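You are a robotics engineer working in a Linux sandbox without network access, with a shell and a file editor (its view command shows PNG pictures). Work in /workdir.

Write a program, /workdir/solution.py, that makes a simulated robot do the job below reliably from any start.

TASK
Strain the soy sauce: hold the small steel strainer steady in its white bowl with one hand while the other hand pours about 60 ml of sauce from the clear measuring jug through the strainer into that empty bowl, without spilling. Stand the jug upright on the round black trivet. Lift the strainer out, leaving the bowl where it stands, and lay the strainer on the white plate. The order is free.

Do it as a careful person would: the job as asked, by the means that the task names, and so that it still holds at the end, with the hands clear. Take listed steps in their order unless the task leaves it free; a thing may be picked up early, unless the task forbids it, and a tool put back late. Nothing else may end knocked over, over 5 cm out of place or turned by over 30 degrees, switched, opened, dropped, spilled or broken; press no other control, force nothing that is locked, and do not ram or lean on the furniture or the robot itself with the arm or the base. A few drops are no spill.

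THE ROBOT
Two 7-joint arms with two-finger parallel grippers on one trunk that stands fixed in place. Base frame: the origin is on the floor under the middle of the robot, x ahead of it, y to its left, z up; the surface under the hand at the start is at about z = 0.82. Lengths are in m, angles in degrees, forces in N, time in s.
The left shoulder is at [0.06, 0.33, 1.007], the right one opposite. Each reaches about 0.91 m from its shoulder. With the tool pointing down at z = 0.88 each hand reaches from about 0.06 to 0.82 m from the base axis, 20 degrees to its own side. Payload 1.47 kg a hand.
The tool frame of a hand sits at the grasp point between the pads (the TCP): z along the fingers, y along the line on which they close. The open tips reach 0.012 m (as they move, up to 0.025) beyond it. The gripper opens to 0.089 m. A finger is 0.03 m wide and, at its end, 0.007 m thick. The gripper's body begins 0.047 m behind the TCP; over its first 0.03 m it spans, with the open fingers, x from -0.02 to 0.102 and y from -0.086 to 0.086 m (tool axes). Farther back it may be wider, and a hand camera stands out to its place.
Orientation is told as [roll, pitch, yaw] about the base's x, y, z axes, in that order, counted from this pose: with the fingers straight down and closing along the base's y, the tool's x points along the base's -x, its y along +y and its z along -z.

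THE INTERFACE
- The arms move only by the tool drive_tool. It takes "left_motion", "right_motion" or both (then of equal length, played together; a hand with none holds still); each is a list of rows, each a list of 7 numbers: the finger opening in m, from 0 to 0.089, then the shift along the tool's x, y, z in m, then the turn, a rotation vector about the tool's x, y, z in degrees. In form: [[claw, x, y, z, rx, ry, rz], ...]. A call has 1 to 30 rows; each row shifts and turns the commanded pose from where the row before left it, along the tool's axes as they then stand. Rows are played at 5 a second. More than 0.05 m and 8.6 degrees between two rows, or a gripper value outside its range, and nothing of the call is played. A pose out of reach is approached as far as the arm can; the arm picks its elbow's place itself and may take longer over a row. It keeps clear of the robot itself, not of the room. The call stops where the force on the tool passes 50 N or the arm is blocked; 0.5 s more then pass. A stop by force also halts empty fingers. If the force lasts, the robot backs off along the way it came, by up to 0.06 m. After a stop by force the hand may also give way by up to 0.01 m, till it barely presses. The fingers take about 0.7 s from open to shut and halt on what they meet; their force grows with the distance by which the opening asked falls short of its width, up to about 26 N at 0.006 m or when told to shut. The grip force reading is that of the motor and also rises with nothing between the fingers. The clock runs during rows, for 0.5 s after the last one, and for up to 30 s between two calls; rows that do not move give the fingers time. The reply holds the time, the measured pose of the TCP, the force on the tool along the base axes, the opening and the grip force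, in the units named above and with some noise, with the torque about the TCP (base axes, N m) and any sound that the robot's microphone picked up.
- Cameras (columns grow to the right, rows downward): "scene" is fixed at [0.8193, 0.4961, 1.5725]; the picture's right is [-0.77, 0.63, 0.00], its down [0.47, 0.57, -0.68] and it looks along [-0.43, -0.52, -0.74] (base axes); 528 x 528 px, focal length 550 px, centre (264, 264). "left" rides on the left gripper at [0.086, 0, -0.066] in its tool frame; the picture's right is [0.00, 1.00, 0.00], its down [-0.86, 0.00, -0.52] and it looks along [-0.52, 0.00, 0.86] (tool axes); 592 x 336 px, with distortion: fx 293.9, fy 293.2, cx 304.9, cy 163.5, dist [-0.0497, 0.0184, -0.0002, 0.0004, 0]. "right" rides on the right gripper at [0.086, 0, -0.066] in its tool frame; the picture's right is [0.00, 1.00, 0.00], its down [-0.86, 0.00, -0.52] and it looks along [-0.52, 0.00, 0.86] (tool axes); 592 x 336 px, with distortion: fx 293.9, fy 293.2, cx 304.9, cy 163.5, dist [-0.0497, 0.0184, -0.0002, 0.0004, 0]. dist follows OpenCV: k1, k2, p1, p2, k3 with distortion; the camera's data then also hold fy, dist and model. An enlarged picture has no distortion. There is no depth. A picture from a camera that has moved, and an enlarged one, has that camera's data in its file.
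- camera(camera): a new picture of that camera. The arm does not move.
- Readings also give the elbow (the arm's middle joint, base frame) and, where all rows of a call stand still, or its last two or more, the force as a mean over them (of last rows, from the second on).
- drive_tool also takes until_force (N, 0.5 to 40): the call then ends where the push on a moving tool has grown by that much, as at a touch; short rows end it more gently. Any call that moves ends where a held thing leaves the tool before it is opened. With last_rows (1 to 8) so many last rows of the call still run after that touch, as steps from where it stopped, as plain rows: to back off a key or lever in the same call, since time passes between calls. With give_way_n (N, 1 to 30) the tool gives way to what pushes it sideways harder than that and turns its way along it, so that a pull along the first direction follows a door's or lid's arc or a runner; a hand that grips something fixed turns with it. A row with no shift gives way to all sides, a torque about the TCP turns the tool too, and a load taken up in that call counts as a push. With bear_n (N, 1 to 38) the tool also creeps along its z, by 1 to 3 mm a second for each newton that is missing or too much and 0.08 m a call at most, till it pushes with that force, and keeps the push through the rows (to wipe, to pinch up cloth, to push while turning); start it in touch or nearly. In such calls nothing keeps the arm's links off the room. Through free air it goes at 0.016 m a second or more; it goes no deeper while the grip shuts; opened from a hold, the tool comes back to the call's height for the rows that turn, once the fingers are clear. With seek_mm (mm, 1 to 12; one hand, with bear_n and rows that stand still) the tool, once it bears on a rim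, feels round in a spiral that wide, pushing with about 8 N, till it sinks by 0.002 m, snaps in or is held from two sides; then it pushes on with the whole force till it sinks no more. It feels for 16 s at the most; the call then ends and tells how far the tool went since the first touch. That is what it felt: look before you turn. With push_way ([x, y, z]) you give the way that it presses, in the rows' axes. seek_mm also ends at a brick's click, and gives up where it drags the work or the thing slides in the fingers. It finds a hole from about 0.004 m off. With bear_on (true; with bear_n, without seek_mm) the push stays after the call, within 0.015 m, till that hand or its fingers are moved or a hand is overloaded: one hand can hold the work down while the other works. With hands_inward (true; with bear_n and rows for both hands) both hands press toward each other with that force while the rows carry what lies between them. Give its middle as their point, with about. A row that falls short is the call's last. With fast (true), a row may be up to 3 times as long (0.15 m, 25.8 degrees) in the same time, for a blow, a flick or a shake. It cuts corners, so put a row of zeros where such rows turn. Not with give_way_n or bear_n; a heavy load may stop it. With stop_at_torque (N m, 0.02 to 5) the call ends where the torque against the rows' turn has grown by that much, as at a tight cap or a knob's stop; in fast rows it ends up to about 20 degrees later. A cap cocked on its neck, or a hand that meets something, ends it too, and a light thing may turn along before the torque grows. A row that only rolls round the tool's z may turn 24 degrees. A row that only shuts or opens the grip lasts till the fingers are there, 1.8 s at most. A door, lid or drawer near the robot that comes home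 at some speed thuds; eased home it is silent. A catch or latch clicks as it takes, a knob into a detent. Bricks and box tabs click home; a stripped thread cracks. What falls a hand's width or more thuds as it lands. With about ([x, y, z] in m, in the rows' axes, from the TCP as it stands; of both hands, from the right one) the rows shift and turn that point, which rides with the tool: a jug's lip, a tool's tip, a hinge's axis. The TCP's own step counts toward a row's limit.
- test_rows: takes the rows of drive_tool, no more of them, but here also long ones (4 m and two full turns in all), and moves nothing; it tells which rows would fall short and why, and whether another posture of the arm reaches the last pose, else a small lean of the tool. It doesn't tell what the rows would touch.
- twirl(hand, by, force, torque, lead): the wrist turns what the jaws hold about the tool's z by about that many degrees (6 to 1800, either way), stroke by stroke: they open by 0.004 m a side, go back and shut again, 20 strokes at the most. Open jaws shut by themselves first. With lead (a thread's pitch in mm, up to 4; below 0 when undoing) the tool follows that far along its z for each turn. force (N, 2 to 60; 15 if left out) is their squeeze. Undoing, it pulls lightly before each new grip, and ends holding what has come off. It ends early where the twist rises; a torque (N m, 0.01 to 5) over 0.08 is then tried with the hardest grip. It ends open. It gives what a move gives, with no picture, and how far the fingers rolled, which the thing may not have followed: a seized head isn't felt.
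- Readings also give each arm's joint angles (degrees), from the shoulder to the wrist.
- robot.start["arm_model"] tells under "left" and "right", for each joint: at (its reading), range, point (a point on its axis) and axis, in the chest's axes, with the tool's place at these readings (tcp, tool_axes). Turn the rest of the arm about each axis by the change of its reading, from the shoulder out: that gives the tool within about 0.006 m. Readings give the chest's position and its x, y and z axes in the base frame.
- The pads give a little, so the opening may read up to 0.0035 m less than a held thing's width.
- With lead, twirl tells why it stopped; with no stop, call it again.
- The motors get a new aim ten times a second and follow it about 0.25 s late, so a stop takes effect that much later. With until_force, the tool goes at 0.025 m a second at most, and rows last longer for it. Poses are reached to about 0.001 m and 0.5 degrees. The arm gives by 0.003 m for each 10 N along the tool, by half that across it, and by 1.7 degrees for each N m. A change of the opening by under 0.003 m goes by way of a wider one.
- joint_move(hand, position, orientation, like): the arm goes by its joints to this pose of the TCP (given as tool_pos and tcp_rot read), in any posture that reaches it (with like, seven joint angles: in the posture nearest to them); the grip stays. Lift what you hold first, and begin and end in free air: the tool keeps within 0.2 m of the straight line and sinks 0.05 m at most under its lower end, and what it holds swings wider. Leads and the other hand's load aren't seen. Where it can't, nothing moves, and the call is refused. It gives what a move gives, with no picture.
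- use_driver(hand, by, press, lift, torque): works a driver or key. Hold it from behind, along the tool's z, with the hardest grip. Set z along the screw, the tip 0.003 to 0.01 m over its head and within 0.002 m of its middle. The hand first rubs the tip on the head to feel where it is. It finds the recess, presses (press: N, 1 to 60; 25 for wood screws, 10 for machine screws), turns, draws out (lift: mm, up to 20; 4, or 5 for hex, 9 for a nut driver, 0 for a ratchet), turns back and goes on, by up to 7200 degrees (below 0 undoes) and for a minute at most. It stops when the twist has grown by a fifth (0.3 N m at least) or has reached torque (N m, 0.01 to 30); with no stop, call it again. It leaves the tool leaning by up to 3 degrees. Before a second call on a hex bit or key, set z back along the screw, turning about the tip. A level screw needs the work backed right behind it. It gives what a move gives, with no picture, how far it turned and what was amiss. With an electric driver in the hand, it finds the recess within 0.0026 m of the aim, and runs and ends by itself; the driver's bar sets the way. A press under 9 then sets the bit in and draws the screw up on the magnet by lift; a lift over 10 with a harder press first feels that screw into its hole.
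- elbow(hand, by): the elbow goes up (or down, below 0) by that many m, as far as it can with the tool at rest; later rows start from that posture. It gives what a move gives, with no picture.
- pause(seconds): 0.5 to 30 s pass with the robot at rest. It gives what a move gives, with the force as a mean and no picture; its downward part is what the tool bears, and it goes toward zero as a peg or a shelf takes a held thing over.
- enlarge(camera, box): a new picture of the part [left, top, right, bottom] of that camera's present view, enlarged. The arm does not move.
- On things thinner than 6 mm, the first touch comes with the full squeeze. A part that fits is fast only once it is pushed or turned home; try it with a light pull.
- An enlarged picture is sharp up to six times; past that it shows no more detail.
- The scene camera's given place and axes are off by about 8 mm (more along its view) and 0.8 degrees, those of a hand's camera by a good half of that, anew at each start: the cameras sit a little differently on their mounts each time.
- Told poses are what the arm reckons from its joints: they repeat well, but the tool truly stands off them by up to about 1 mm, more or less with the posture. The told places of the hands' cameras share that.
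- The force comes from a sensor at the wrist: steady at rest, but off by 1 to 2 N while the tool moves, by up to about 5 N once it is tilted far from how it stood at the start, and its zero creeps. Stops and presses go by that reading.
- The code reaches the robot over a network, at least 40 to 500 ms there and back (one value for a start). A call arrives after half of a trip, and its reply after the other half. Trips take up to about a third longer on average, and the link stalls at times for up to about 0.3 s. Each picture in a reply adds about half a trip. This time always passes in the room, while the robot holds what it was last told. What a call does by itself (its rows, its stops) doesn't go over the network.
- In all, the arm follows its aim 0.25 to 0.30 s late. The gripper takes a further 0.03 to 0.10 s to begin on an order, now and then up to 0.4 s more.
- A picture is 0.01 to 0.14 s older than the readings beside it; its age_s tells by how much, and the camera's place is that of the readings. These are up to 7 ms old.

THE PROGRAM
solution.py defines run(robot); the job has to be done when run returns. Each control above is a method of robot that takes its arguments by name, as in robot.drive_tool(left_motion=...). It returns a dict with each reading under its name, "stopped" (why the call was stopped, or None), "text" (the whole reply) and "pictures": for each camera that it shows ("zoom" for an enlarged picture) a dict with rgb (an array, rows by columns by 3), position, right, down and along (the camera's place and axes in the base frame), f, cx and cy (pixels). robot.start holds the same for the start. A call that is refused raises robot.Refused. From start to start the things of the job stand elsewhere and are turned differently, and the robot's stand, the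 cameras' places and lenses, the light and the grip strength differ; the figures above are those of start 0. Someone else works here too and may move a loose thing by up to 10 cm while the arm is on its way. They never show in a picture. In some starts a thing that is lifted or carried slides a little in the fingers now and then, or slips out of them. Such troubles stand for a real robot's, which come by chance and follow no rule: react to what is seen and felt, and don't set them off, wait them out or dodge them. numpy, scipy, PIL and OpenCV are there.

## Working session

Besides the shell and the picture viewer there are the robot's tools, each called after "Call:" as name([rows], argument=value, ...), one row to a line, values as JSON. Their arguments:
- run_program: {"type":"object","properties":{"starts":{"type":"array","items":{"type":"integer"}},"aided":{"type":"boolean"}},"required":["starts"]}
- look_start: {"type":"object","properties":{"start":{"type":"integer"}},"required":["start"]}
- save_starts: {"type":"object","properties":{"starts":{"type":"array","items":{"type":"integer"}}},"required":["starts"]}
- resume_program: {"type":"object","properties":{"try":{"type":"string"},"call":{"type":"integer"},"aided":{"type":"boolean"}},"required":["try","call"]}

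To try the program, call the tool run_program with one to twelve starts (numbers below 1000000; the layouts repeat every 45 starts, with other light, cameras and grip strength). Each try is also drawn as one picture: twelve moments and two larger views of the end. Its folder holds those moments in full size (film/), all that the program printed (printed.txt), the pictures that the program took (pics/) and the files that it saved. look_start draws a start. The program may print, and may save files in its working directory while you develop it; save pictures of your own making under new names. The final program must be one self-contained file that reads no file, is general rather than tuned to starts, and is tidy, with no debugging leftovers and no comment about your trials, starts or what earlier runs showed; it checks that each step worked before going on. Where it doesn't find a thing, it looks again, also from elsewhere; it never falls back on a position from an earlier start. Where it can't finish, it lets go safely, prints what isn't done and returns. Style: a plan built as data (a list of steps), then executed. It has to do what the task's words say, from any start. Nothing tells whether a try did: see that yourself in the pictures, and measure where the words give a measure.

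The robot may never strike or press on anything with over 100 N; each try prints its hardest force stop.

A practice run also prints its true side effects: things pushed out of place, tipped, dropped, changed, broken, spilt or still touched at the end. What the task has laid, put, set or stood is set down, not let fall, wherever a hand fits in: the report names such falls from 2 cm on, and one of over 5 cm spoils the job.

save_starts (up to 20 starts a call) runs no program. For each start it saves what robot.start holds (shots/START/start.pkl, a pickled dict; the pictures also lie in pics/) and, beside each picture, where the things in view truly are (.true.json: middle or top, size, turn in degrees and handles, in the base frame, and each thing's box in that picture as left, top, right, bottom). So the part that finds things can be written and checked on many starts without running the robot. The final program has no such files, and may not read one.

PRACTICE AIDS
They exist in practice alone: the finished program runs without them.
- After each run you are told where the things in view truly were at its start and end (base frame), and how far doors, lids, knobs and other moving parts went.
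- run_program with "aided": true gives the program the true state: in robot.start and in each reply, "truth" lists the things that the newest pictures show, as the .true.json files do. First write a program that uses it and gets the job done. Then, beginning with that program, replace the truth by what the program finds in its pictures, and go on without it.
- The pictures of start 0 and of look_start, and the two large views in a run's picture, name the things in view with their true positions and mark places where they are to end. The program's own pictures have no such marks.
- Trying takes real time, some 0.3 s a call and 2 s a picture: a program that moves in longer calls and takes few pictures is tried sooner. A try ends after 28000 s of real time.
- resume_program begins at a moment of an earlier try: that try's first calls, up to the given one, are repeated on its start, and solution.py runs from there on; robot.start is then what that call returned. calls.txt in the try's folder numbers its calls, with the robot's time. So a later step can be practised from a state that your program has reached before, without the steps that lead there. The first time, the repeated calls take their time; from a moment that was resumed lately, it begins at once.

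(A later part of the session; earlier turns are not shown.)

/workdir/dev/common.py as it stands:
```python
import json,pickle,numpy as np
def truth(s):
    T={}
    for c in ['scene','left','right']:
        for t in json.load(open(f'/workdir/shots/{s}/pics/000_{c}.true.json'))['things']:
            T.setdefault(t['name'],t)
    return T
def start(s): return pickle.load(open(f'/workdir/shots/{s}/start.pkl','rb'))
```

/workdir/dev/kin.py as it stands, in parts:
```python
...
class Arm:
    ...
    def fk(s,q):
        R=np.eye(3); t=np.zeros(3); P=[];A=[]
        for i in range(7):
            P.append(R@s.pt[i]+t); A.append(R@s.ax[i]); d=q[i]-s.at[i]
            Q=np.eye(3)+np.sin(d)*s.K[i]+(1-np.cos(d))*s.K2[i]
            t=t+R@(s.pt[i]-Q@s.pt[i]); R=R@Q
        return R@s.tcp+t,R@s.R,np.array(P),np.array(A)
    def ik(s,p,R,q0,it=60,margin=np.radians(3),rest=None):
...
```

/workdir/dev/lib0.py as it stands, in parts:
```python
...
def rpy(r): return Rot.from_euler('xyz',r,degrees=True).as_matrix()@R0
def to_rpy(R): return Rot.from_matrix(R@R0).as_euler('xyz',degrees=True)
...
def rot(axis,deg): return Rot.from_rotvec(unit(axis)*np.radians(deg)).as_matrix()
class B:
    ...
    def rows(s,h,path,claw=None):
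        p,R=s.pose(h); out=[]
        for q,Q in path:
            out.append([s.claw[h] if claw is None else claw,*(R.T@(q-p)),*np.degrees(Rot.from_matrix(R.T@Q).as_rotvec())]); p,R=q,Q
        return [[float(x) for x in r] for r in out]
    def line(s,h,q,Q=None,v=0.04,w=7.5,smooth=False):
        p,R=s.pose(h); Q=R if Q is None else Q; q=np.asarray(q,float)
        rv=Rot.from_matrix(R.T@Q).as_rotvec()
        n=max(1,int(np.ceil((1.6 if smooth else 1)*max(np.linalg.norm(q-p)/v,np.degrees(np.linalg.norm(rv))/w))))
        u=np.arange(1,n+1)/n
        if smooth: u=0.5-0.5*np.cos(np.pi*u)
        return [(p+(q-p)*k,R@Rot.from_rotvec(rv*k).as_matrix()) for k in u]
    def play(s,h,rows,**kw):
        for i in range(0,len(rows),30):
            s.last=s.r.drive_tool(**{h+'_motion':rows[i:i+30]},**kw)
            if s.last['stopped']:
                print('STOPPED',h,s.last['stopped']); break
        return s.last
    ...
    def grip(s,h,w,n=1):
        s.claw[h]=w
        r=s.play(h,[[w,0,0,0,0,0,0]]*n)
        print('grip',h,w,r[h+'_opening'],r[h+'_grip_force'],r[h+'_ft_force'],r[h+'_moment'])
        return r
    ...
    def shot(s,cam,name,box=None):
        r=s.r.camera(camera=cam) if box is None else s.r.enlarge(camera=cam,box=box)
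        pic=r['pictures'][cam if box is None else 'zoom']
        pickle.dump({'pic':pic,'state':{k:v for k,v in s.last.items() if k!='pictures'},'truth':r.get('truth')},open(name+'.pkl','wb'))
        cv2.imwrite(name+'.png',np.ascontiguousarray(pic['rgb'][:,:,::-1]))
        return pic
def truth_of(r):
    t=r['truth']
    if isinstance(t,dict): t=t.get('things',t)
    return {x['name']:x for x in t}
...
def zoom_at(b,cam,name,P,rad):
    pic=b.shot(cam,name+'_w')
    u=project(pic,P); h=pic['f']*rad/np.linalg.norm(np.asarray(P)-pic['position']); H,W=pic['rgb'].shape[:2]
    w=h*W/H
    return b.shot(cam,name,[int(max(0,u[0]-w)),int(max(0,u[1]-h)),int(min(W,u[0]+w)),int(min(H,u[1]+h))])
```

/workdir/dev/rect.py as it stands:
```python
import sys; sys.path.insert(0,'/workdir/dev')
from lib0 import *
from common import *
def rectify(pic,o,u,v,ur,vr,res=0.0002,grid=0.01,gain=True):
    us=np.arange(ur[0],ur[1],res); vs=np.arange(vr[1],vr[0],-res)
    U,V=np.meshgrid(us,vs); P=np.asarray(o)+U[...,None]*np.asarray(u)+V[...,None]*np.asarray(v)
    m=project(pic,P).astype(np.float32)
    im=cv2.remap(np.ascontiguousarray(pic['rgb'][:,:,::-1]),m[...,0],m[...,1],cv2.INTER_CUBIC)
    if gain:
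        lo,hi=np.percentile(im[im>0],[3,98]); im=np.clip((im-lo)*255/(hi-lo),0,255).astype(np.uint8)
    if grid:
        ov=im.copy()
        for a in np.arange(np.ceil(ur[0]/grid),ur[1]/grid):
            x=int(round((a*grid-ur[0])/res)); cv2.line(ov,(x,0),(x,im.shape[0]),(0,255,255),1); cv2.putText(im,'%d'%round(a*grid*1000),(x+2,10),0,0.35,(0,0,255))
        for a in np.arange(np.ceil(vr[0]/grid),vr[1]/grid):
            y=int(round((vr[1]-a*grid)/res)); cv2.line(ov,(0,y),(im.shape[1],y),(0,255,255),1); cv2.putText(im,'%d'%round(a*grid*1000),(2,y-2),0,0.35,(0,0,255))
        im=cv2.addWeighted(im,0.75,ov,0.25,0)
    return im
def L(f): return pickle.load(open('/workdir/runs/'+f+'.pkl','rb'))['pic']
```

Call:
run_program(starts=[0,5], aided=true)

```text
start 0: the program crashed; ended at 0 s after 1 calls; force stops 0; side effects: none; picture: runs/006_start0/film.png
truly, at the start (base frame, m): steel strainer middle [0.637, 0.037, 0.851], turned -173.0 degrees; measuring jug middle [0.382, 0.18, 0.892], turned -76.0 degrees; small bowl middle [0.686, 0.037, 0.845], turned 91.0 degrees; trivet top [0.66, 0.243, 0.838], turned -90.0 degrees; side plate middle [0.315, -0.181, 0.83], turned -19.0 degrees; chopping board middle [0.678, -0.033, 0.822], turned 91.0 degrees
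truly, at the end (base frame, m): steel strainer middle [0.637, 0.037, 0.851], turned -173.0 degrees; measuring jug middle [0.382, 0.18, 0.892], turned -76.0 degrees; small bowl middle [0.686, 0.037, 0.845], turned 91.0 degrees; trivet top [0.66, 0.243, 0.838], turned -90.0 degrees; side plate middle [0.315, -0.181, 0.83], turned -19.0 degrees; chopping board middle [0.678, -0.033, 0.822], turned 91.0 degrees
[[ 0.5        0.         0.8660254]
 [ 0.        -1.         0.       ]
 [ 0.8660254  0.        -0.5      ]] [  0.  60. 180.]
Traceback (most recent call last):
  File "solution.py", line 81, in run
    r=robot.joint_move(hand='left',position=P.tolist(),orientation=to_rpy(R).tolist()); b.last=r; print(r['text'][:700])
Refused: it found no way there; nothing moved

start 5: the program ran to its end; ended at 60 s after 41 calls; force stops 0; side effects: none; picture: runs/006_start5/film.png
truly, at the start (base frame, m): steel strainer middle [0.687, 0.042, 0.851], turned -173.0 degrees; measuring jug middle [0.353, 0.085, 0.892], turned -34.0 degrees; small bowl middle [0.736, 0.042, 0.845], turned 91.0 degrees; trivet top [0.71, 0.247, 0.838], turned -90.0 degrees; side plate middle [0.4, -0.354, 0.83], turned 74.0 degrees
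truly, at the end (base frame, m): steel strainer middle [0.687, 0.042, 0.851], turned -173.0 degrees; measuring jug middle [0.352, 0.085, 0.892], turned -34.0 degrees; small bowl middle [0.736, 0.042, 0.845], turned 91.0 degrees; trivet top [0.71, 0.247, 0.838], turned -90.0 degrees; side plate middle [0.4, -0.354, 0.83], turned 74.0 degrees; chopping board middle [0.728, -0.028, 0.822], turned 91.0 degrees; trivet middle [0.71, 0.247, 0.829], turned -90.0 degrees
 0.1496, 1.05] [0.2, 40.0, -133.6]
[0.4699, 0.1496, 1.05] [0.2, 40.0, -133.6]
grip left 0.06 0.06 0.2 [0.6, -0.3, -0.2] [0.04, 0.06, 0.06]
[-63.7, -53.2, 68.6, 105.7, 48.7, 96.8, 146.9]
move left [0.414 0.044 0.942] err 0.0008 0.0 [-62.1, -58.8, 76.7, 117.9, 56.5, 86.1, 143.5] [0.3, 0.2, 0.0] [-0.02, 0.04, -0.01]
[0.4135, 0.0441, 0.9421] [0.3, 0.2, 0.0] [-0.02, 0.04, -0.01]
[0.4135, 0.0441, 0.9421] [0.2, 0.0, -0.1] [0.0, 0.02, -0.01]
[0.4135, 0.0441, 0.9421] [0.2, -0.1, 0.0] [0.01, 0.03, -0.01]
grip left 0.0 0.0221 27.6 [0.1, -0.5, 0.0] [0.03, -0.01, 0.0]
move left [0.414 0.044 0.982] err 0.0006 0.2 [-62.2, -56.5, 73.0, 113.8, 52.9, 89.9, 144.9] [-0.2, 0.1, -2.5] [-0.03, -0.05, -0.01]
[0.4144, 0.0437, 0.9823] [0.7, -0.1, -1.4] [-0.03, -0.01, -0.02] 0.0221
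[0.4144, 0.0437, 0.9823] [0.4, 0.0, -1.2] [-0.03, -0.03, -0.01] 0.0221
[0.4144, 0.0437, 0.9823] [0.3, 0.0, -1.3] [-0.04, -0.05, -0.01] 0.0221
[0.4144, 0.0437, 0.9823] [0.4, -0.1, -1.3] [-0.01, -0.02, -0.01] 0.0221
[0.4144, 0.0437, 0.9823] [0.3, -0.1, -1.1] [-0.02, -0.02, -0.01] 0.0221
[0.4144, 0.0437, 0.9823] [0.3, -0.1, -1.3] [-0.01, -0.01, -0.01] 0.0221
{'name': 'measuring jug', 'centre': [0.364, 0.078, 0.908], 'size': [0.173, 0.12, 0.145], 'yaw': -34.0, 'tilt': 18, 'foot_top_z': [0.812, 1.005], 'handles': [[0.425, 0.036, 0.941]]}
move left [0.474 0.044 0.982] err 0.0009 0.1 [-75.9, -53.8, 81.2, 103.2, 52.9, 89.3, 144.3] [-0.3, 0.0, -0.8] [-0.02, 0.02, 0.02]
move left [0.414 0.044 0.982] err 0.0007 0.2 [-62.1, -56.5, 73.0, 113.7, 52.8, 89.9, 144.9] [1.6, -0.1, 0.1] [0.06, -0.02, -0.06]
{'name': 'measuring jug', 'centre': [0.364, 0.078, 0.909], 'size': [0.173, 0.12, 0.145], 'yaw': -34.0, 'tilt': 18, 'foot_top_z': [0.812, 1.005], 'handles': [[0.425, 0.036, 0.941]]}
move left [0.474 0.044 0.982] err 0.0014 0.1 [-75.5, -53.7, 81.0, 103.6, 52.8, 89.2, 144.3] [-0.3, -0.1, -2.3] [-0.1, -0.01, 0.04]
move left [0.414 0.044 0.982] err 0.0005 0.2 [-62.1, -56.5, 73.0, 113.7, 52.8, 89.8, 145.0] [1.5, 0.0, 0.5] [0.02, -0.1, -0.07]
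{'name': 'measuring jug', 'centre': [0.364, 0.078, 0.908], 'size': [0.173, 0.12, 0.145], 'yaw': -34.0, 'tilt': 18, 'foot_top_z': [0.812, 1.005], 'handles': [[0.425, 0.036, 0.941]]}
move left [0.414 0.044 0.942] err 0.0008 0.4 [-62.0, -57.9, 77.0, 117.7, 55.7, 85.8, 144.0] [-0.6, 0.2, 1.2] [0.09, 0.02, 0.0]
grip left 0.06 0.0595 0.1 [0.2, 0.0, 0.0] [0.01, 0.04, 0.0]
move left [0.414 0.044 1.042] err 0.0005 0.3 [-63.2, -53.0, 68.6, 106.1, 48.5, 96.3, 147.0] [0.0, 0.0, -0.3] [0.02, 0.01, 0.0]
```

```bash
cd /workdir/dev; head -c 2200 ../runs/006_start5/printed.txt; python3 -c "
from rect import *
ims=[]
for n in ['g35','g13']:
    d=pickle.load(open('/workdir/runs/006_start5/'+n+'.pkl','rb')); st=d['state']; R=rpy(st['left_tcp_rot'])
    ims.append(rectify(d['pic'],st['left_tool_pos'],R[:,1],R[:,2],(-0.085,0.085),(-0.13,0.04),res=0.00025,gain=False))
    ims[-1]=(255*(ims[-1]/255.)**0.55).astype(np.uint8)
top=np.hstack(ims)
r=[cv2.imread('/workdir/runs/006_start5/'+n+'.png') for n in ['c_pre','c_grip']]
bot=np.zeros((336,top.shape[1],3),np.uint8); bot[:,:1184]=np.hstack(r)
cv2.imwrite('v.png',np.vstack([top,bot]))
"
```

```text
[[ 0.5        0.         0.8660254]
 [ 0.        -1.         0.       ]
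 [ 0.8660254  0.        -0.5      ]] [  0.  60. 180.]
t: 5.0
left_tool_pos: [0.47, 0.1496, 1.0499]
left_tcp_rot: [0.2, 40.0, -133.5]
left_ft_force: [0.5, -0.4, -0.1]
left_moment: [0.05, 0.05, 0.06]
left_opening: 0.0888
left_grip_force: 0.1
left_joint angles: [-45.9, -48.1, 68.7, 124.6, 8.7, 58.8, 64.4]
left_elbow: [-0.048, 0.149, 1.2169]
right_tool_pos: [0.3707, -0.1264, 1.1673]
right_tcp_rot: [0.0, 0.0, -0.1]
right_ft_force: [0.0, 0.1, -0.1]
right_moment: [-0.01, -0.01, 0.0]
right_opening: 0.0888
right_grip_force: 0.2
right_joint angles: [59.0, -18.8, -19.7, 101.5, -6.3, 96.2, -140.4]
right_elbow: [0.051, -0.3801, 1.2999]
chest position: [-0.0001, 0.0001, 1.007]
chest axes: [[1.0, 0.0, 0.0], [0.0, 1.0, 0.0], [0.0, 0.0, 1.0]]
grip left 0.035 0.0348 0.1 [0.5, -0.4, -0.3] [0.06, 0.04, 0.06]
grip left 0.013 0.0127 0.0 [0.6, -0.2, -0.3] [0.04, 0.05, 0.05]
[0.4699, 0.1496, 1.05] [0.2, 40.0, -133.6]
[0.4699, 0.1496, 1.05] [0.2, 40.0, -133.6]
[0.4699, 0.1496, 1.05] [0.2, 40.0, -133.6]
grip left 0.06 0.06 0.2 [0.6, -0.3, -0.2] [0.04, 0.06, 0.06]
[-63.7, -53.2, 68.6, 105.7, 48.7, 96.8, 146.9]
move left [0.414 0.044 0.942] err 0.0008 0.0 [-62.1, -58.8, 76.7, 117.9, 56.5, 86.1, 143.5] [0.3, 0.2, 0.0] [-0.02, 0.04, -0.01]
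[0.4135, 0.0441, 0.9421] [0.3, 0.2, 0.0] [-0.02, 0.04, -0.01]
[0.4135, 0.0441, 0.9421] [0.2, 0.0, -0.1] [0.0, 0.02, -0.01]
[0.4135, 0.0441, 0.9421] [0.2, -0.1, 0.0] [0.01, 0.03, -0.01]
grip left 0.0 0.0221 27.6 [0.1, -0.5, 0.0] [0.03, -0.01, 0.0]
move left [0.414 0.044 0.982] err 0.0006 0.2 [-62.2, -56.5, 73.0, 113.8, 52.9, 89.9, 144.9] [-0.2, 0.1, -2.5] [-0.03, -0.05, -0.01]
[0.4144, 0.0437, 0.9823] [0.7, -0.1, -1.4] [-0.03, -0.01, -0.02] 0.0221
[0.4144, 0.0437, 0.9823] [0.4, 0.0, -1.2] [-0.03, -0.03, -0.01] 0.0221
[0.4144, 0.0437, 0.9823] [0.3, 0.0, -1.3] [-0.04, -0.05, -0.01] 0.0221
[0.4144, 0.0437, 0.9823] [0.4, -0.1, -1.3] [-0.01, -0.02, -0.01] 0.0221
[0.4144, 0.0437, 0.9823] [0.3, -0.1, -1.1] [-0.02, -0.02, -0.01] 0.0221
[0.4144, 0.0437, 0.9823] [0.3, -0.1, -1.3] [-0.01, -0.01, -0.01] 0.0221
{'name': 'measuring jug', 'centre': [0.364, 0.078, 0.908], 'size': [0.173, 0.12, 0.145], 
```

View /workdir/dev/v.png

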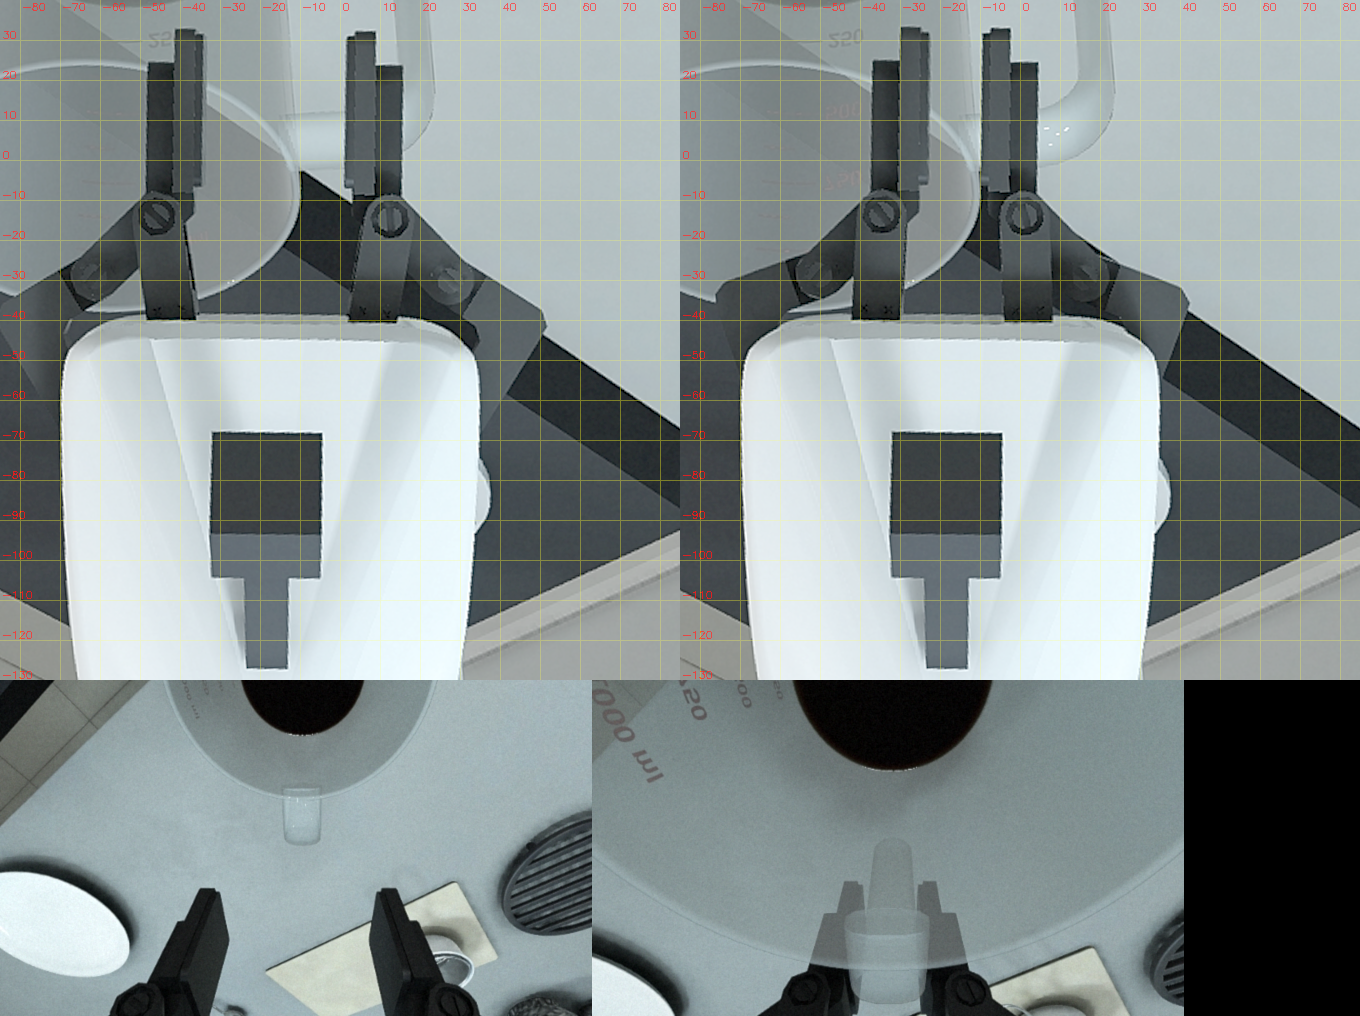

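```bash
cd /workdir/dev; cat > plan1.py <<'E'
from kin import *; from common import *; from lib0 import rot,unit
np.set_printoptions(precision=3,suppress=True,linewidth=160)
def frame(az,pitch):
    a,p=np.radians([az,pitch]); z=np.array([np.cos(a)*np.cos(p),np.sin(a)*np.cos(p),-np.sin(p)]); y=np.array([np.sin(a),-np.cos(a),0.]); return np.c_[np.cross(y,z),y,z]
def hd(a): return np.array([np.cos(np.radians(a)),np.sin(np.radians(a)),0])
st=start(0); L=Arm(st,'left'); Rr=Arm(st,'right')
rng=np.random.default_rng(0)
def sols(A,p,R,n=40):
    out=[]
    for i in range(n):
        q,e=A.ik(p,R,rng.uniform(A.lim[:,0],A.lim[:,1])*0.8,it=80)
        if e<1e-3:
            _,_,P,_=A.fk(q); out.append((np.degrees(q),P[3],P[5]))
    return out
if __name__=='__main__':
  for name,A,p,R in [('B70',L,np.array([0.44,0.17,0.915])+0.094*hd(160)-0.012*frame(70,12)[:,2],frame(70,12)),
     ('B45',L,np.array([0.47,0.17,0.915])+0.094*hd(135)-0.012*frame(45,12)[:,2],frame(45,12)),
     ('place',L,np.array([0.70,0.22,0.935])+0.094*hd(110),frame(20,12)),
     ('str',Rr,np.array([0.58,0.02,0.885]),frame(7,30))]:
    print(name)
    S=[s for s in sols(A,p,R,120) if s[1][2]>1.12 and s[0][5]>0]
    for q,e,w in sorted(S,key=lambda s:s[1][1])[::2]: print('  ',np.round(q),e,w)
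E
python3 plan1.py
```

```text
B70
   [138.  63. -80. 135.  -7.  74. 114.] [-0.101  0.113  1.132] [ 0.202 -0.006  0.999]
   [-43. -59. 101. 135. -11.  75. 117.] [-0.09   0.117  1.151] [ 0.204 -0.006  1.003]
   [-46. -50. 104. 135. -18.  77. 124.] [-0.065  0.127  1.185] [ 0.209 -0.006  1.011]
   [-48. -44. 107. 134. -23.  79. 129.] [-0.045  0.136  1.206] [ 0.213 -0.006  1.015]
   [-54. -35. 112. 133. -30.  83. 136.] [-0.011  0.152  1.235] [ 0.219 -0.007  1.022]
   [-55. -33. 114. 133. -31.  84. 137.] [-0.001  0.156  1.241] [ 0.221 -0.007  1.024]
   [-56. -32. 115. 133. -32.  85. 138.] [0.003 0.158 1.243] [ 0.221 -0.007  1.024]
   [-106.  -16.  168.  131.  -46.   99.  153.] [0.106 0.209 1.275] [ 0.238 -0.011  1.035]
   [ 64.  15.  -2. 130. -47. 101. 155.] [0.118 0.215 1.275] [ 0.239 -0.011  1.036]
   [-130.  -16. -168.  130.  -49.  104.  157.] [0.134 0.223 1.275] [ 0.242 -0.012  1.037]
   [ 25.  20.  39. 129. -53. 110. 161.] [0.171 0.242 1.269] [ 0.247 -0.013  1.039]
   [  1.  35.  67. 127. -60. 125. 170.] [0.246 0.277 1.234] [ 0.258 -0.017  1.042]
   [ -1.  39.  69. 127. -61. 127. 171.] [0.258 0.283 1.224] [ 0.26  -0.017  1.042]
B45
   [150.  65. -88. 159. -19.  38. 114.] [-0.144  0.151  1.129] [0.18  0.111 0.999]
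   [ 30.  -0.  28. 152. -73.  85. 153.] [0.087 0.286 1.3  ] [0.21  0.092 1.035]
   [-135.    0. -167.  152.  -73.   85.  153.] [0.087 0.287 1.3  ] [0.21  0.092 1.035]
   [ 57.  -0.   0. 152. -73.  85. 153.] [0.087 0.287 1.3  ] [0.21  0.092 1.035]
   [-75.   0. 133. 152. -73.  86. 153.] [0.089 0.288 1.3  ] [0.21  0.092 1.035]
   [-30.  42.  92. 151. -89. 124. 158.] [0.255 0.382 1.226] [0.215 0.088 1.038]
place
   [  82.   66.  -80.  118. -164.   12. -127.] [0.147 0.069 1.12 ] [0.471 0.172 1.031]
   [-102.  -43.  106.  123. -143.   22. -167.] [0.155 0.133 1.209] [0.461 0.215 1.059]
   [-104.  -41.  108.  123. -142.   24. -170.] [0.156 0.144 1.219] [0.46  0.219 1.06 ]
   [  76.   40.  -71.  123. -141.   25. -172.] [0.157 0.148 1.222] [0.459 0.221 1.06 ]
   [  50.   18.  -41.  127. -137.   40.  165.] [0.17  0.253 1.273] [0.448 0.25  1.058]
   [  21.   14.  -11.  129. -138.   46.  157.] [0.177 0.296 1.279] [0.445 0.258 1.055]
   [ 118.  -46. -103.  134. -149.   72.  125.] [0.208 0.498 1.203] [0.428 0.287 1.029]
   [ -66.   60.   82.  135. -155.   79.  115.] [0.214 0.543 1.147] [0.424 0.293 1.017]
str
   [ -27.   64.   81.  124. -135.   75.  106.] [ 0.321 -0.407  1.128] [ 0.387 -0.077  1.027]
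   [ 159.  -45. -110.  122. -127.   61.  117.] [ 0.283 -0.362  1.201] [ 0.393 -0.071  1.038]
   [  48.   21.  -10.  117. -115.   28.  138.] [ 0.171 -0.221  1.261] [ 0.402 -0.053  1.058]
   [  49.   21.  -11.  117. -115.   27.  139.] [ 0.17  -0.22   1.261] [ 0.402 -0.052  1.058]
   [  61.   23.  -25.  116. -115.   23.  142.] [ 0.156 -0.201  1.258] [ 0.403 -0.049  1.06 ]
   [  88.   36.  -57.  113. -116.    8.  156.] [ 0.112 -0.138  1.229] [ 0.406 -0.032  1.069]
```

```bash
cd /workdir; cat > dev/lib1.py <<'E'
Z=np.array([0,0,1.])
def frame(az,pitch):
    a,p=np.radians([az,pitch]); z=np.array([np.cos(a)*np.cos(p),np.sin(a)*np.cos(p),-np.sin(p)]); y=np.array([np.sin(a),-np.cos(a),0.]); return np.c_[np.cross(y,z),y,z]
def hd(a): return np.array([np.cos(np.radians(a)),np.sin(np.radians(a)),0])
def wrap(a): return (a+180)%360-180
class C(B):
    def __init__(s,robot):
        super().__init__(robot); s.cmd={h:s.meas(h) for h in('left','right')}
        s.arm={h:Arm(robot.start,h) for h in ('left','right')} if 'arm_model' in robot.start else None
    def meas(s,h): return np.array(s.last[h+'_tool_pos']),rpy(s.last[h+'_tcp_rot'])
    def pose(s,h): return s.cmd[h]
    def follow(s,h,path,tag='',**kw):
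        r=s.play(h,s.rows(h,path),**kw); s.cmd[h]=path[-1]
        p,R=s.meas(h); e=p-path[-1][0]; ea=np.degrees(Rot.from_matrix(R@path[-1][1].T).as_rotvec())
        print(tag,h,'t',r['t'],np.round(path[-1][0],3),'err',np.round(e*1000,1),np.round(ea,1),r[h+'_joint angles'],r[h+'_ft_force'],r[h+'_moment'],r[h+'_opening'])
        if r['stopped'] or np.linalg.norm(e)>0.004 or np.linalg.norm(ea)>2: s.cmd[h]=(p,R); print('  resync')
        return r
    def move(s,h,q,Q=None,v=0.04,w=7.5,smooth=False,tag='',**kw):
        return s.follow(h,s.line(h,q,Q,v,w,smooth),tag,**kw)
    def curve(s,h,f,n,tag='',**kw):
        u=0.5-0.5*np.cos(np.pi*np.arange(1,n+1)/n)
        return s.follow(h,[f(k) for k in u],tag,**kw)
    def jmove(s,h,p,R,like):
        q,e=s.arm[h].ik(p,R,np.radians(like),it=150)
        s.last=s.r.joint_move(hand=h,position=[float(x) for x in p],orientation=to_rpy(R).tolist(),like=np.degrees(q).tolist()); s.cmd[h]=(np.array(p),R)
        print('jmove',h,'t',s.last['t'],np.round(np.degrees(q)),round(e,4),s.last[h+'_joint angles'],s.last['stopped'],np.round(1000*(s.meas(h)[0]-p),1))
    def tell(s,*names):
        T=truth_of(s.r.camera(camera='scene'))
        for n in names: print('  truth',T.get(n))
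        return T
    def weigh(s,h,n=3):
        F=[s.r.pause(seconds=1) for i in range(n)]; s.last=F[-1]
        print('  weigh',h,[f[h+'_ft_force'] for f in F],[f[h+'_moment'] for f in F],np.round(1000*(s.meas(h)[0]-s.cmd[h][0]),1))
def jug_of(T):
    J=T['measuring jug']; h=np.array(J['handles'][0])-J['centre']; yaw=J['yaw']
    return np.array([*J['centre'][:2],0.82])-0.0135*hd(yaw),yaw
E
cat > dev/e4.py <<'E'
def run(robot):
    b=C(robot)
    T=truth_of(robot.start); ax,yaw=jug_of(T)
    Bw=np.array(T['small bowl']['centre']); S=T['steel strainer']; sy=S['yaw']+180; K=np.array([*S['centre'][:2],0.872])+0.0487*hd(sy)
    b.move('right',[0.35,-0.3,1.15])
    spot=np.array([0.45,0.17,0.82]); psi=70; y1=psi+90
    d=wrap(y1-yaw)
    # camera side azimuth, unwrapped from 180
    a0=min([yaw+180*k for k in range(-3,6)],key=lambda a:abs(a+d/2-340))
    G=lambda ax,yaw: ax+0.087*hd(yaw)+[0,0,0.122]
    p0=b.pose('left')[0]; b.claw['left']=0.055
    b.curve('left',lambda u:(p0+(G(ax,yaw)+[0,0,0.1]-p0)*u,frame(180+(a0-180)*u,90)),max(12,int(abs(a0-180)/5)),'preC')
    b.move('left',G(ax,yaw),v=0.02); b.grip('left',0)
    b.move('left',G(ax,yaw)+[0,0,0.003])
    b.curve('left',lambda u:(G(ax+(spot-ax)*u,yaw)+[0,0,0.003],frame(a0,90)),20,'drag')
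    b.curve('left',lambda u:(G(spot,yaw+d*u)+[0,0,0.003],frame(a0+d*u,90)),max(8,int(abs(d)/5)),'turn')
    b.move('left',G(spot,y1)); b.grip('left',0.055); b.move('left',G(spot,y1)+[0,0,0.14])
    ax,yaw=jug_of(b.tell('measuring jug')); psi=yaw-90
    R=frame(psi,12); P=ax+0.0935*hd(yaw)+[0,0,0.092]-0.012*R[:,2]
    b.grip('left',0.03)
    b.jmove('left',P-0.06*R[:,2]+[0,0,0.14],R,[64,15,-2,130,-47,101,155])
    b.move('left',P-0.06*R[:,2],v=0.03,tag='preB'); b.shot('left','preB')
    b.move('left',P,v=0.01,tag='B'); b.shot('left','B'); b.weigh('left'); b.grip('left',0); b.shot('left','Bgrip'); b.tell('measuring jug')
    Jr=np.c_[hd(yaw),hd(yaw+90),Z]
    pj,Rj=Jr.T@(P-ax),Jr.T@R
    b.move('left',P+[0,0,0.04],v=0.01,smooth=True,tag='lift'); b.weigh('left'); b.tell('measuring jug'); b.shot('left','Blift'); zoom_at(b,'scene','Blift_s',ax+[0,0,0.1],0.16)
    LIP=np.array([-0.073,0,0.145])
    def tool(lip,yaw,th):
        Jr=np.c_[hd(yaw),hd(yaw+90),Z]@rot([0,1,0],-th); return lip+Jr@(pj-LIP),Jr@Rj
    lip0=ax+[0,0,0.04]+Jr@LIP; yp=80
    lip1=K+0.07*hd(yp)+[0,0,0.135]
    b.curve('left',lambda u:tool(lip0+(lip1-lip0)*u,yaw+(yp-yaw)*u,0),30,'carry'); b.tell('measuring jug')
    # right hand
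    Rs=frame(sy,30); Ps=K-0.118*hd(sy)-0.010*Rs[:,2]
    b.grip('right',0.05)
    b.jmove('right',Ps-0.05*Rs[:,2]+[0,0,0.1]+[0,-0.15,0],Rs,[48,21,-10,117,-115,28,138])
    b.move('right',Ps-0.05*Rs[:,2]+[0,-0.0,0.03],tag='preS'); b.shot('right','preS')
    b.move('right',Ps,v=0.01,tag='S'); b.weigh('right'); b.grip('right',0); b.weigh('right'); b.shot('right','Sgrip'); b.tell('steel strainer','small bowl')
    lip2=K+0.012*hd(yp)+[0,0,0.024]
    def lipat(th):
        u=min(1,th/60); return lip1+(lip2-lip1)*np.array([1-(1-u)**2,1-(1-u)**2,u**1.6])
    b.curve('left',lambda u:tool(lipat(60*u),yp,60*u),30,'tilt'); b.weigh('left'); b.tell('measuring jug')
    box=[215,0,395,102]
    b.shot('right','p60',box); b.shot('left','p60l'); b.shot('right','p60w')
    for th in range(62,72):
        b.follow('left',[tool(lip2,yp,th-0.5),tool(lip2,yp,th)],'th%d'%th); b.shot('right','p%da'%th,box); b.weigh('left',2); b.shot('right','p%d'%th,box)
    b.tell('measuring jug'); b.shot('left','p71l'); zoom_at(b,'scene','p71s',K,0.2)
    b.curve('left',lambda u:tool(lip2,yp,71-11*u),6,'back'); b.weigh('left',5); b.shot('right','pend',box)
    b.curve('left',lambda u:tool(lipat(60*(1-u)),yp,60*(1-u)),25,'untilt')
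    Tv=np.array(T['trivet']['top']); y3=110; lip3=Tv+np.c_[hd(y3),hd(y3+90),Z]@LIP
    b.curve('left',lambda u:tool(lip1+(lip3+[0,0,0.02]-lip1)*u,yp+(y3-yp)*u,0),20,'totrivet')
    b.move('left',tool(lip3-[0,0,0.005],y3,0)[0],v=0.003,until_force=3,tag='set'); b.tell('measuring jug')
    b.grip('left',0.03); p,R=b.pose('left'); b.move('left',p-0.06*R[:,2],v=0.015); b.move('left',p-0.06*R[:,2]+[0,0,0.16]); b.tell('measuring jug'); zoom_at(b,'scene','jugend',Tv+[0,0,0.06],0.1)
    b.move('right',Ps+[0,0,0.055],v=0.005,smooth=True,tag='slift'); b.shot('right','slift'); b.weigh('right'); b.tell('steel strainer','small bowl'); zoom_at(b,'scene','slift_s',K,0.12)
    Pl=np.array(T['side plate']['centre']); a3=-60
    K3=Pl+0.035*hd(a3); K3[2]=0.873
    K1=K+[0,0,0.055]
    def st(K,a): R=frame(a,30); return K-0.118*hd(a)-0.010*R[:,2],R
    b.curve('right',lambda u:st(K1+(K3+[0,0,0.04]-K1)*u,sy+(a3-sy)*u),25,'toplate'); b.tell('steel strainer')
    b.move('right',st(K3-[0,0,0.004],a3)[0],v=0.003,until_force=1.5,tag='lay'); b.tell('steel strainer')
    b.grip('right',0.05); p,R=b.pose('right'); b.move('right',p-0.04*R[:,2]+[0,0,0.1]); b.tell('steel strainer'); zoom_at(b,'scene','bowlend',Bw,0.08)
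E
cat dev/lib0.py dev/kin.py dev/lib1.py dev/e4.py > solution.py
```

```text
(no output)
```

Call:
run_program(starts=[0], aided=true)

```text
start 0: the program ran to its end; ended at 209 s after 144 calls; force stops 0; side effects: none; picture: runs/007_start0/film.png
truly, at the start (base frame, m): steel strainer middle [0.637, 0.037, 0.851], turned -173.0 degrees; measuring jug middle [0.382, 0.18, 0.892], turned -76.0 degrees; small bowl middle [0.686, 0.037, 0.845], turned 91.0 degrees; trivet top [0.66, 0.243, 0.838], turned -90.0 degrees; side plate middle [0.315, -0.181, 0.83], turned -19.0 degrees; chopping board middle [0.678, -0.033, 0.822], turned 91.0 degrees
truly, at the end (base frame, m): steel strainer middle [0.634, 0.034, 0.851], turned -174.0 degrees; measuring jug middle [0.655, 0.259, 0.91], turned 105.0 degrees; small bowl middle [0.686, 0.037, 0.845], turned 92.0 degrees; trivet top [0.66, 0.243, 0.838], turned -90.0 degrees; side plate middle [0.315, -0.181, 0.83], turned -19.0 degrees; trivet middle [0.66, 0.243, 0.829], turned -90.0 degrees; wooden spoon middle [0.66, 0.378, 0.828], turned -4.0 degrees; aluminium pot middle [0.39, 0.583, 0.876], turned -90.0 degrees
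truly, parts that move: dial turns from 0 (shut) to 355 (open) degrees: 0 at the start, 0 to 0 on the way, 0 at the end; kitchen scale tare button slides from 0 (shut) to 2 (open) mm: -0 at the start, -0 to -0 on the way, -0 at the end
'centre': [0.657, 0.257, 0.914], 'size': [0.173, 0.12, 0.145], 'yaw': 112.0, 'tilt': 4, 'foot_top_z': [0.835, 0.993], 'handles': [[0.628, 0.332, 0.924]]}
grip left 0.03 0.0304 0.0 [1.5, 5.0, -2.9] [-0.02, -0.35, -0.6]
 left t 182.7 [0.561 0.308 0.959] err [-0.2 -0.4  0.9] [ 0.3  0.4 -0.1] [56.3, 24.1, -33.1, 151.3, 45.1, -63.2, 3.4] [1.4, 4.9, -3.3] [0.02, -0.42, -0.59] 0.0304
 left t 184.5 [0.561 0.308 1.119] err [ 2.1 -1.4  0.9] [ 0.3  0.4 -0.1] [62.6, -6.0, -32.4, 139.9, 66.8, -55.9, -43.5] [1.5, 4.8, -3.2] [0.01, -0.4, -0.58] 0.0304
  truth {'name': 'measuring jug', 'centre': [0.655, 0.259, 0.91], 'size': [0.173, 0.12, 0.145], 'yaw': 105.0, 'tilt': 0, 'foot_top_z': [0.838, 0.983], 'handles': [[0.634, 0.337, 0.918]]}
STOPPED right stopped in row 15 (right hand): the held thing left the tool; the commanded pose is now the measured one
slift right t 189.0 [0.56  0.027 0.932] err [-0.1 -0.3 -9. ] [-0.1 -0.1  0.1] [46.4, 14.9, -6.0, 120.4, -108.1, 29.3, 130.1] [0.3, 1.2, 1.8] [-0.2, 0.21, -0.16] 0.0
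  resync
  weigh right [[0.1, 1.2, 1.4], [0.2, 1.1, 1.5], [0.1, 1.0, 1.9]] [[-0.2, 0.16, -0.16], [-0.19, 0.18, -0.15], [-0.2, 0.22, -0.14]] [ 0.   0.2 -0.1]
  truth {'name': 'steel strainer', 'centre': [0.634, 0.034, 0.851], 'size': [0.203, 0.081, 0.046], 'yaw': -174.0, 'tilt': 0, 'foot_top_z': [0.828, 0.874]}
  truth {'name': 'small bowl', 'centre': [0.686, 0.037, 0.845], 'size': [0.102, 0.102, 0.042], 'yaw': 92.0, 'tilt': 0, 'foot_top_z': [0.824, 0.866]}
toplate right t 200.8 [ 0.269 -0.102  0.918] err [ 0.5  0.  -0.7] [-0.2  0.3  0.2] [64.8, 6.5, 12.0, 129.9, -37.4, 94.9, 152.0] [0.9, 0.3, 1.7] [0.09, 0.15, -0.14] 0.0
  truth {'name': 'steel strainer', 'centre': [0.634, 0.034, 0.851], 'size': [0.203, 0.081, 0.046], 'yaw': -174.0, 'tilt': 0, 'foot_top_z': [0.828, 0.874]}
lay right t 204.8 [ 0.269 -0.102  0.874] err [ 1.1 -0.9 -0.6] [-0.3  0.3  0.1] [64.3, 12.0, 11.7, 131.1, -38.6, 90.0, 156.3] [0.6, 0.2, 1.9] [0.14, 0.13, -0.11] 0.0
  truth {'name': 'steel strainer', 'centre': [0.634, 0.034, 0.851], 'size': [0.203, 0.081, 0.046], 'yaw': -174.0, 'tilt': 0, 'foot_top_z': [0.828, 0.874]}
grip right 0.05 0.0503 0.1 [0.8, 0.0, 1.6] [0.11, 0.14, -0.13]
 right t 208.0 [ 0.252 -0.072  0.994] err [ 0.4 -1.2 -0.1] [-0.1  0.3  0.2] [66.2, 3.6, 14.7, 119.9, -35.3, 106.9, 146.8] [1.4, 0.4, 1.8] [0.1, 0.18, -0.21] 0.0503
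  truth {'name': 'steel strainer', 'centre': [0.634, 0.034, 0.851], 'size': [0.203, 0.081, 0.046], 'yaw': -174.0, 'tilt': 0, 'foot_top_z': [0.828, 0.874]}
```

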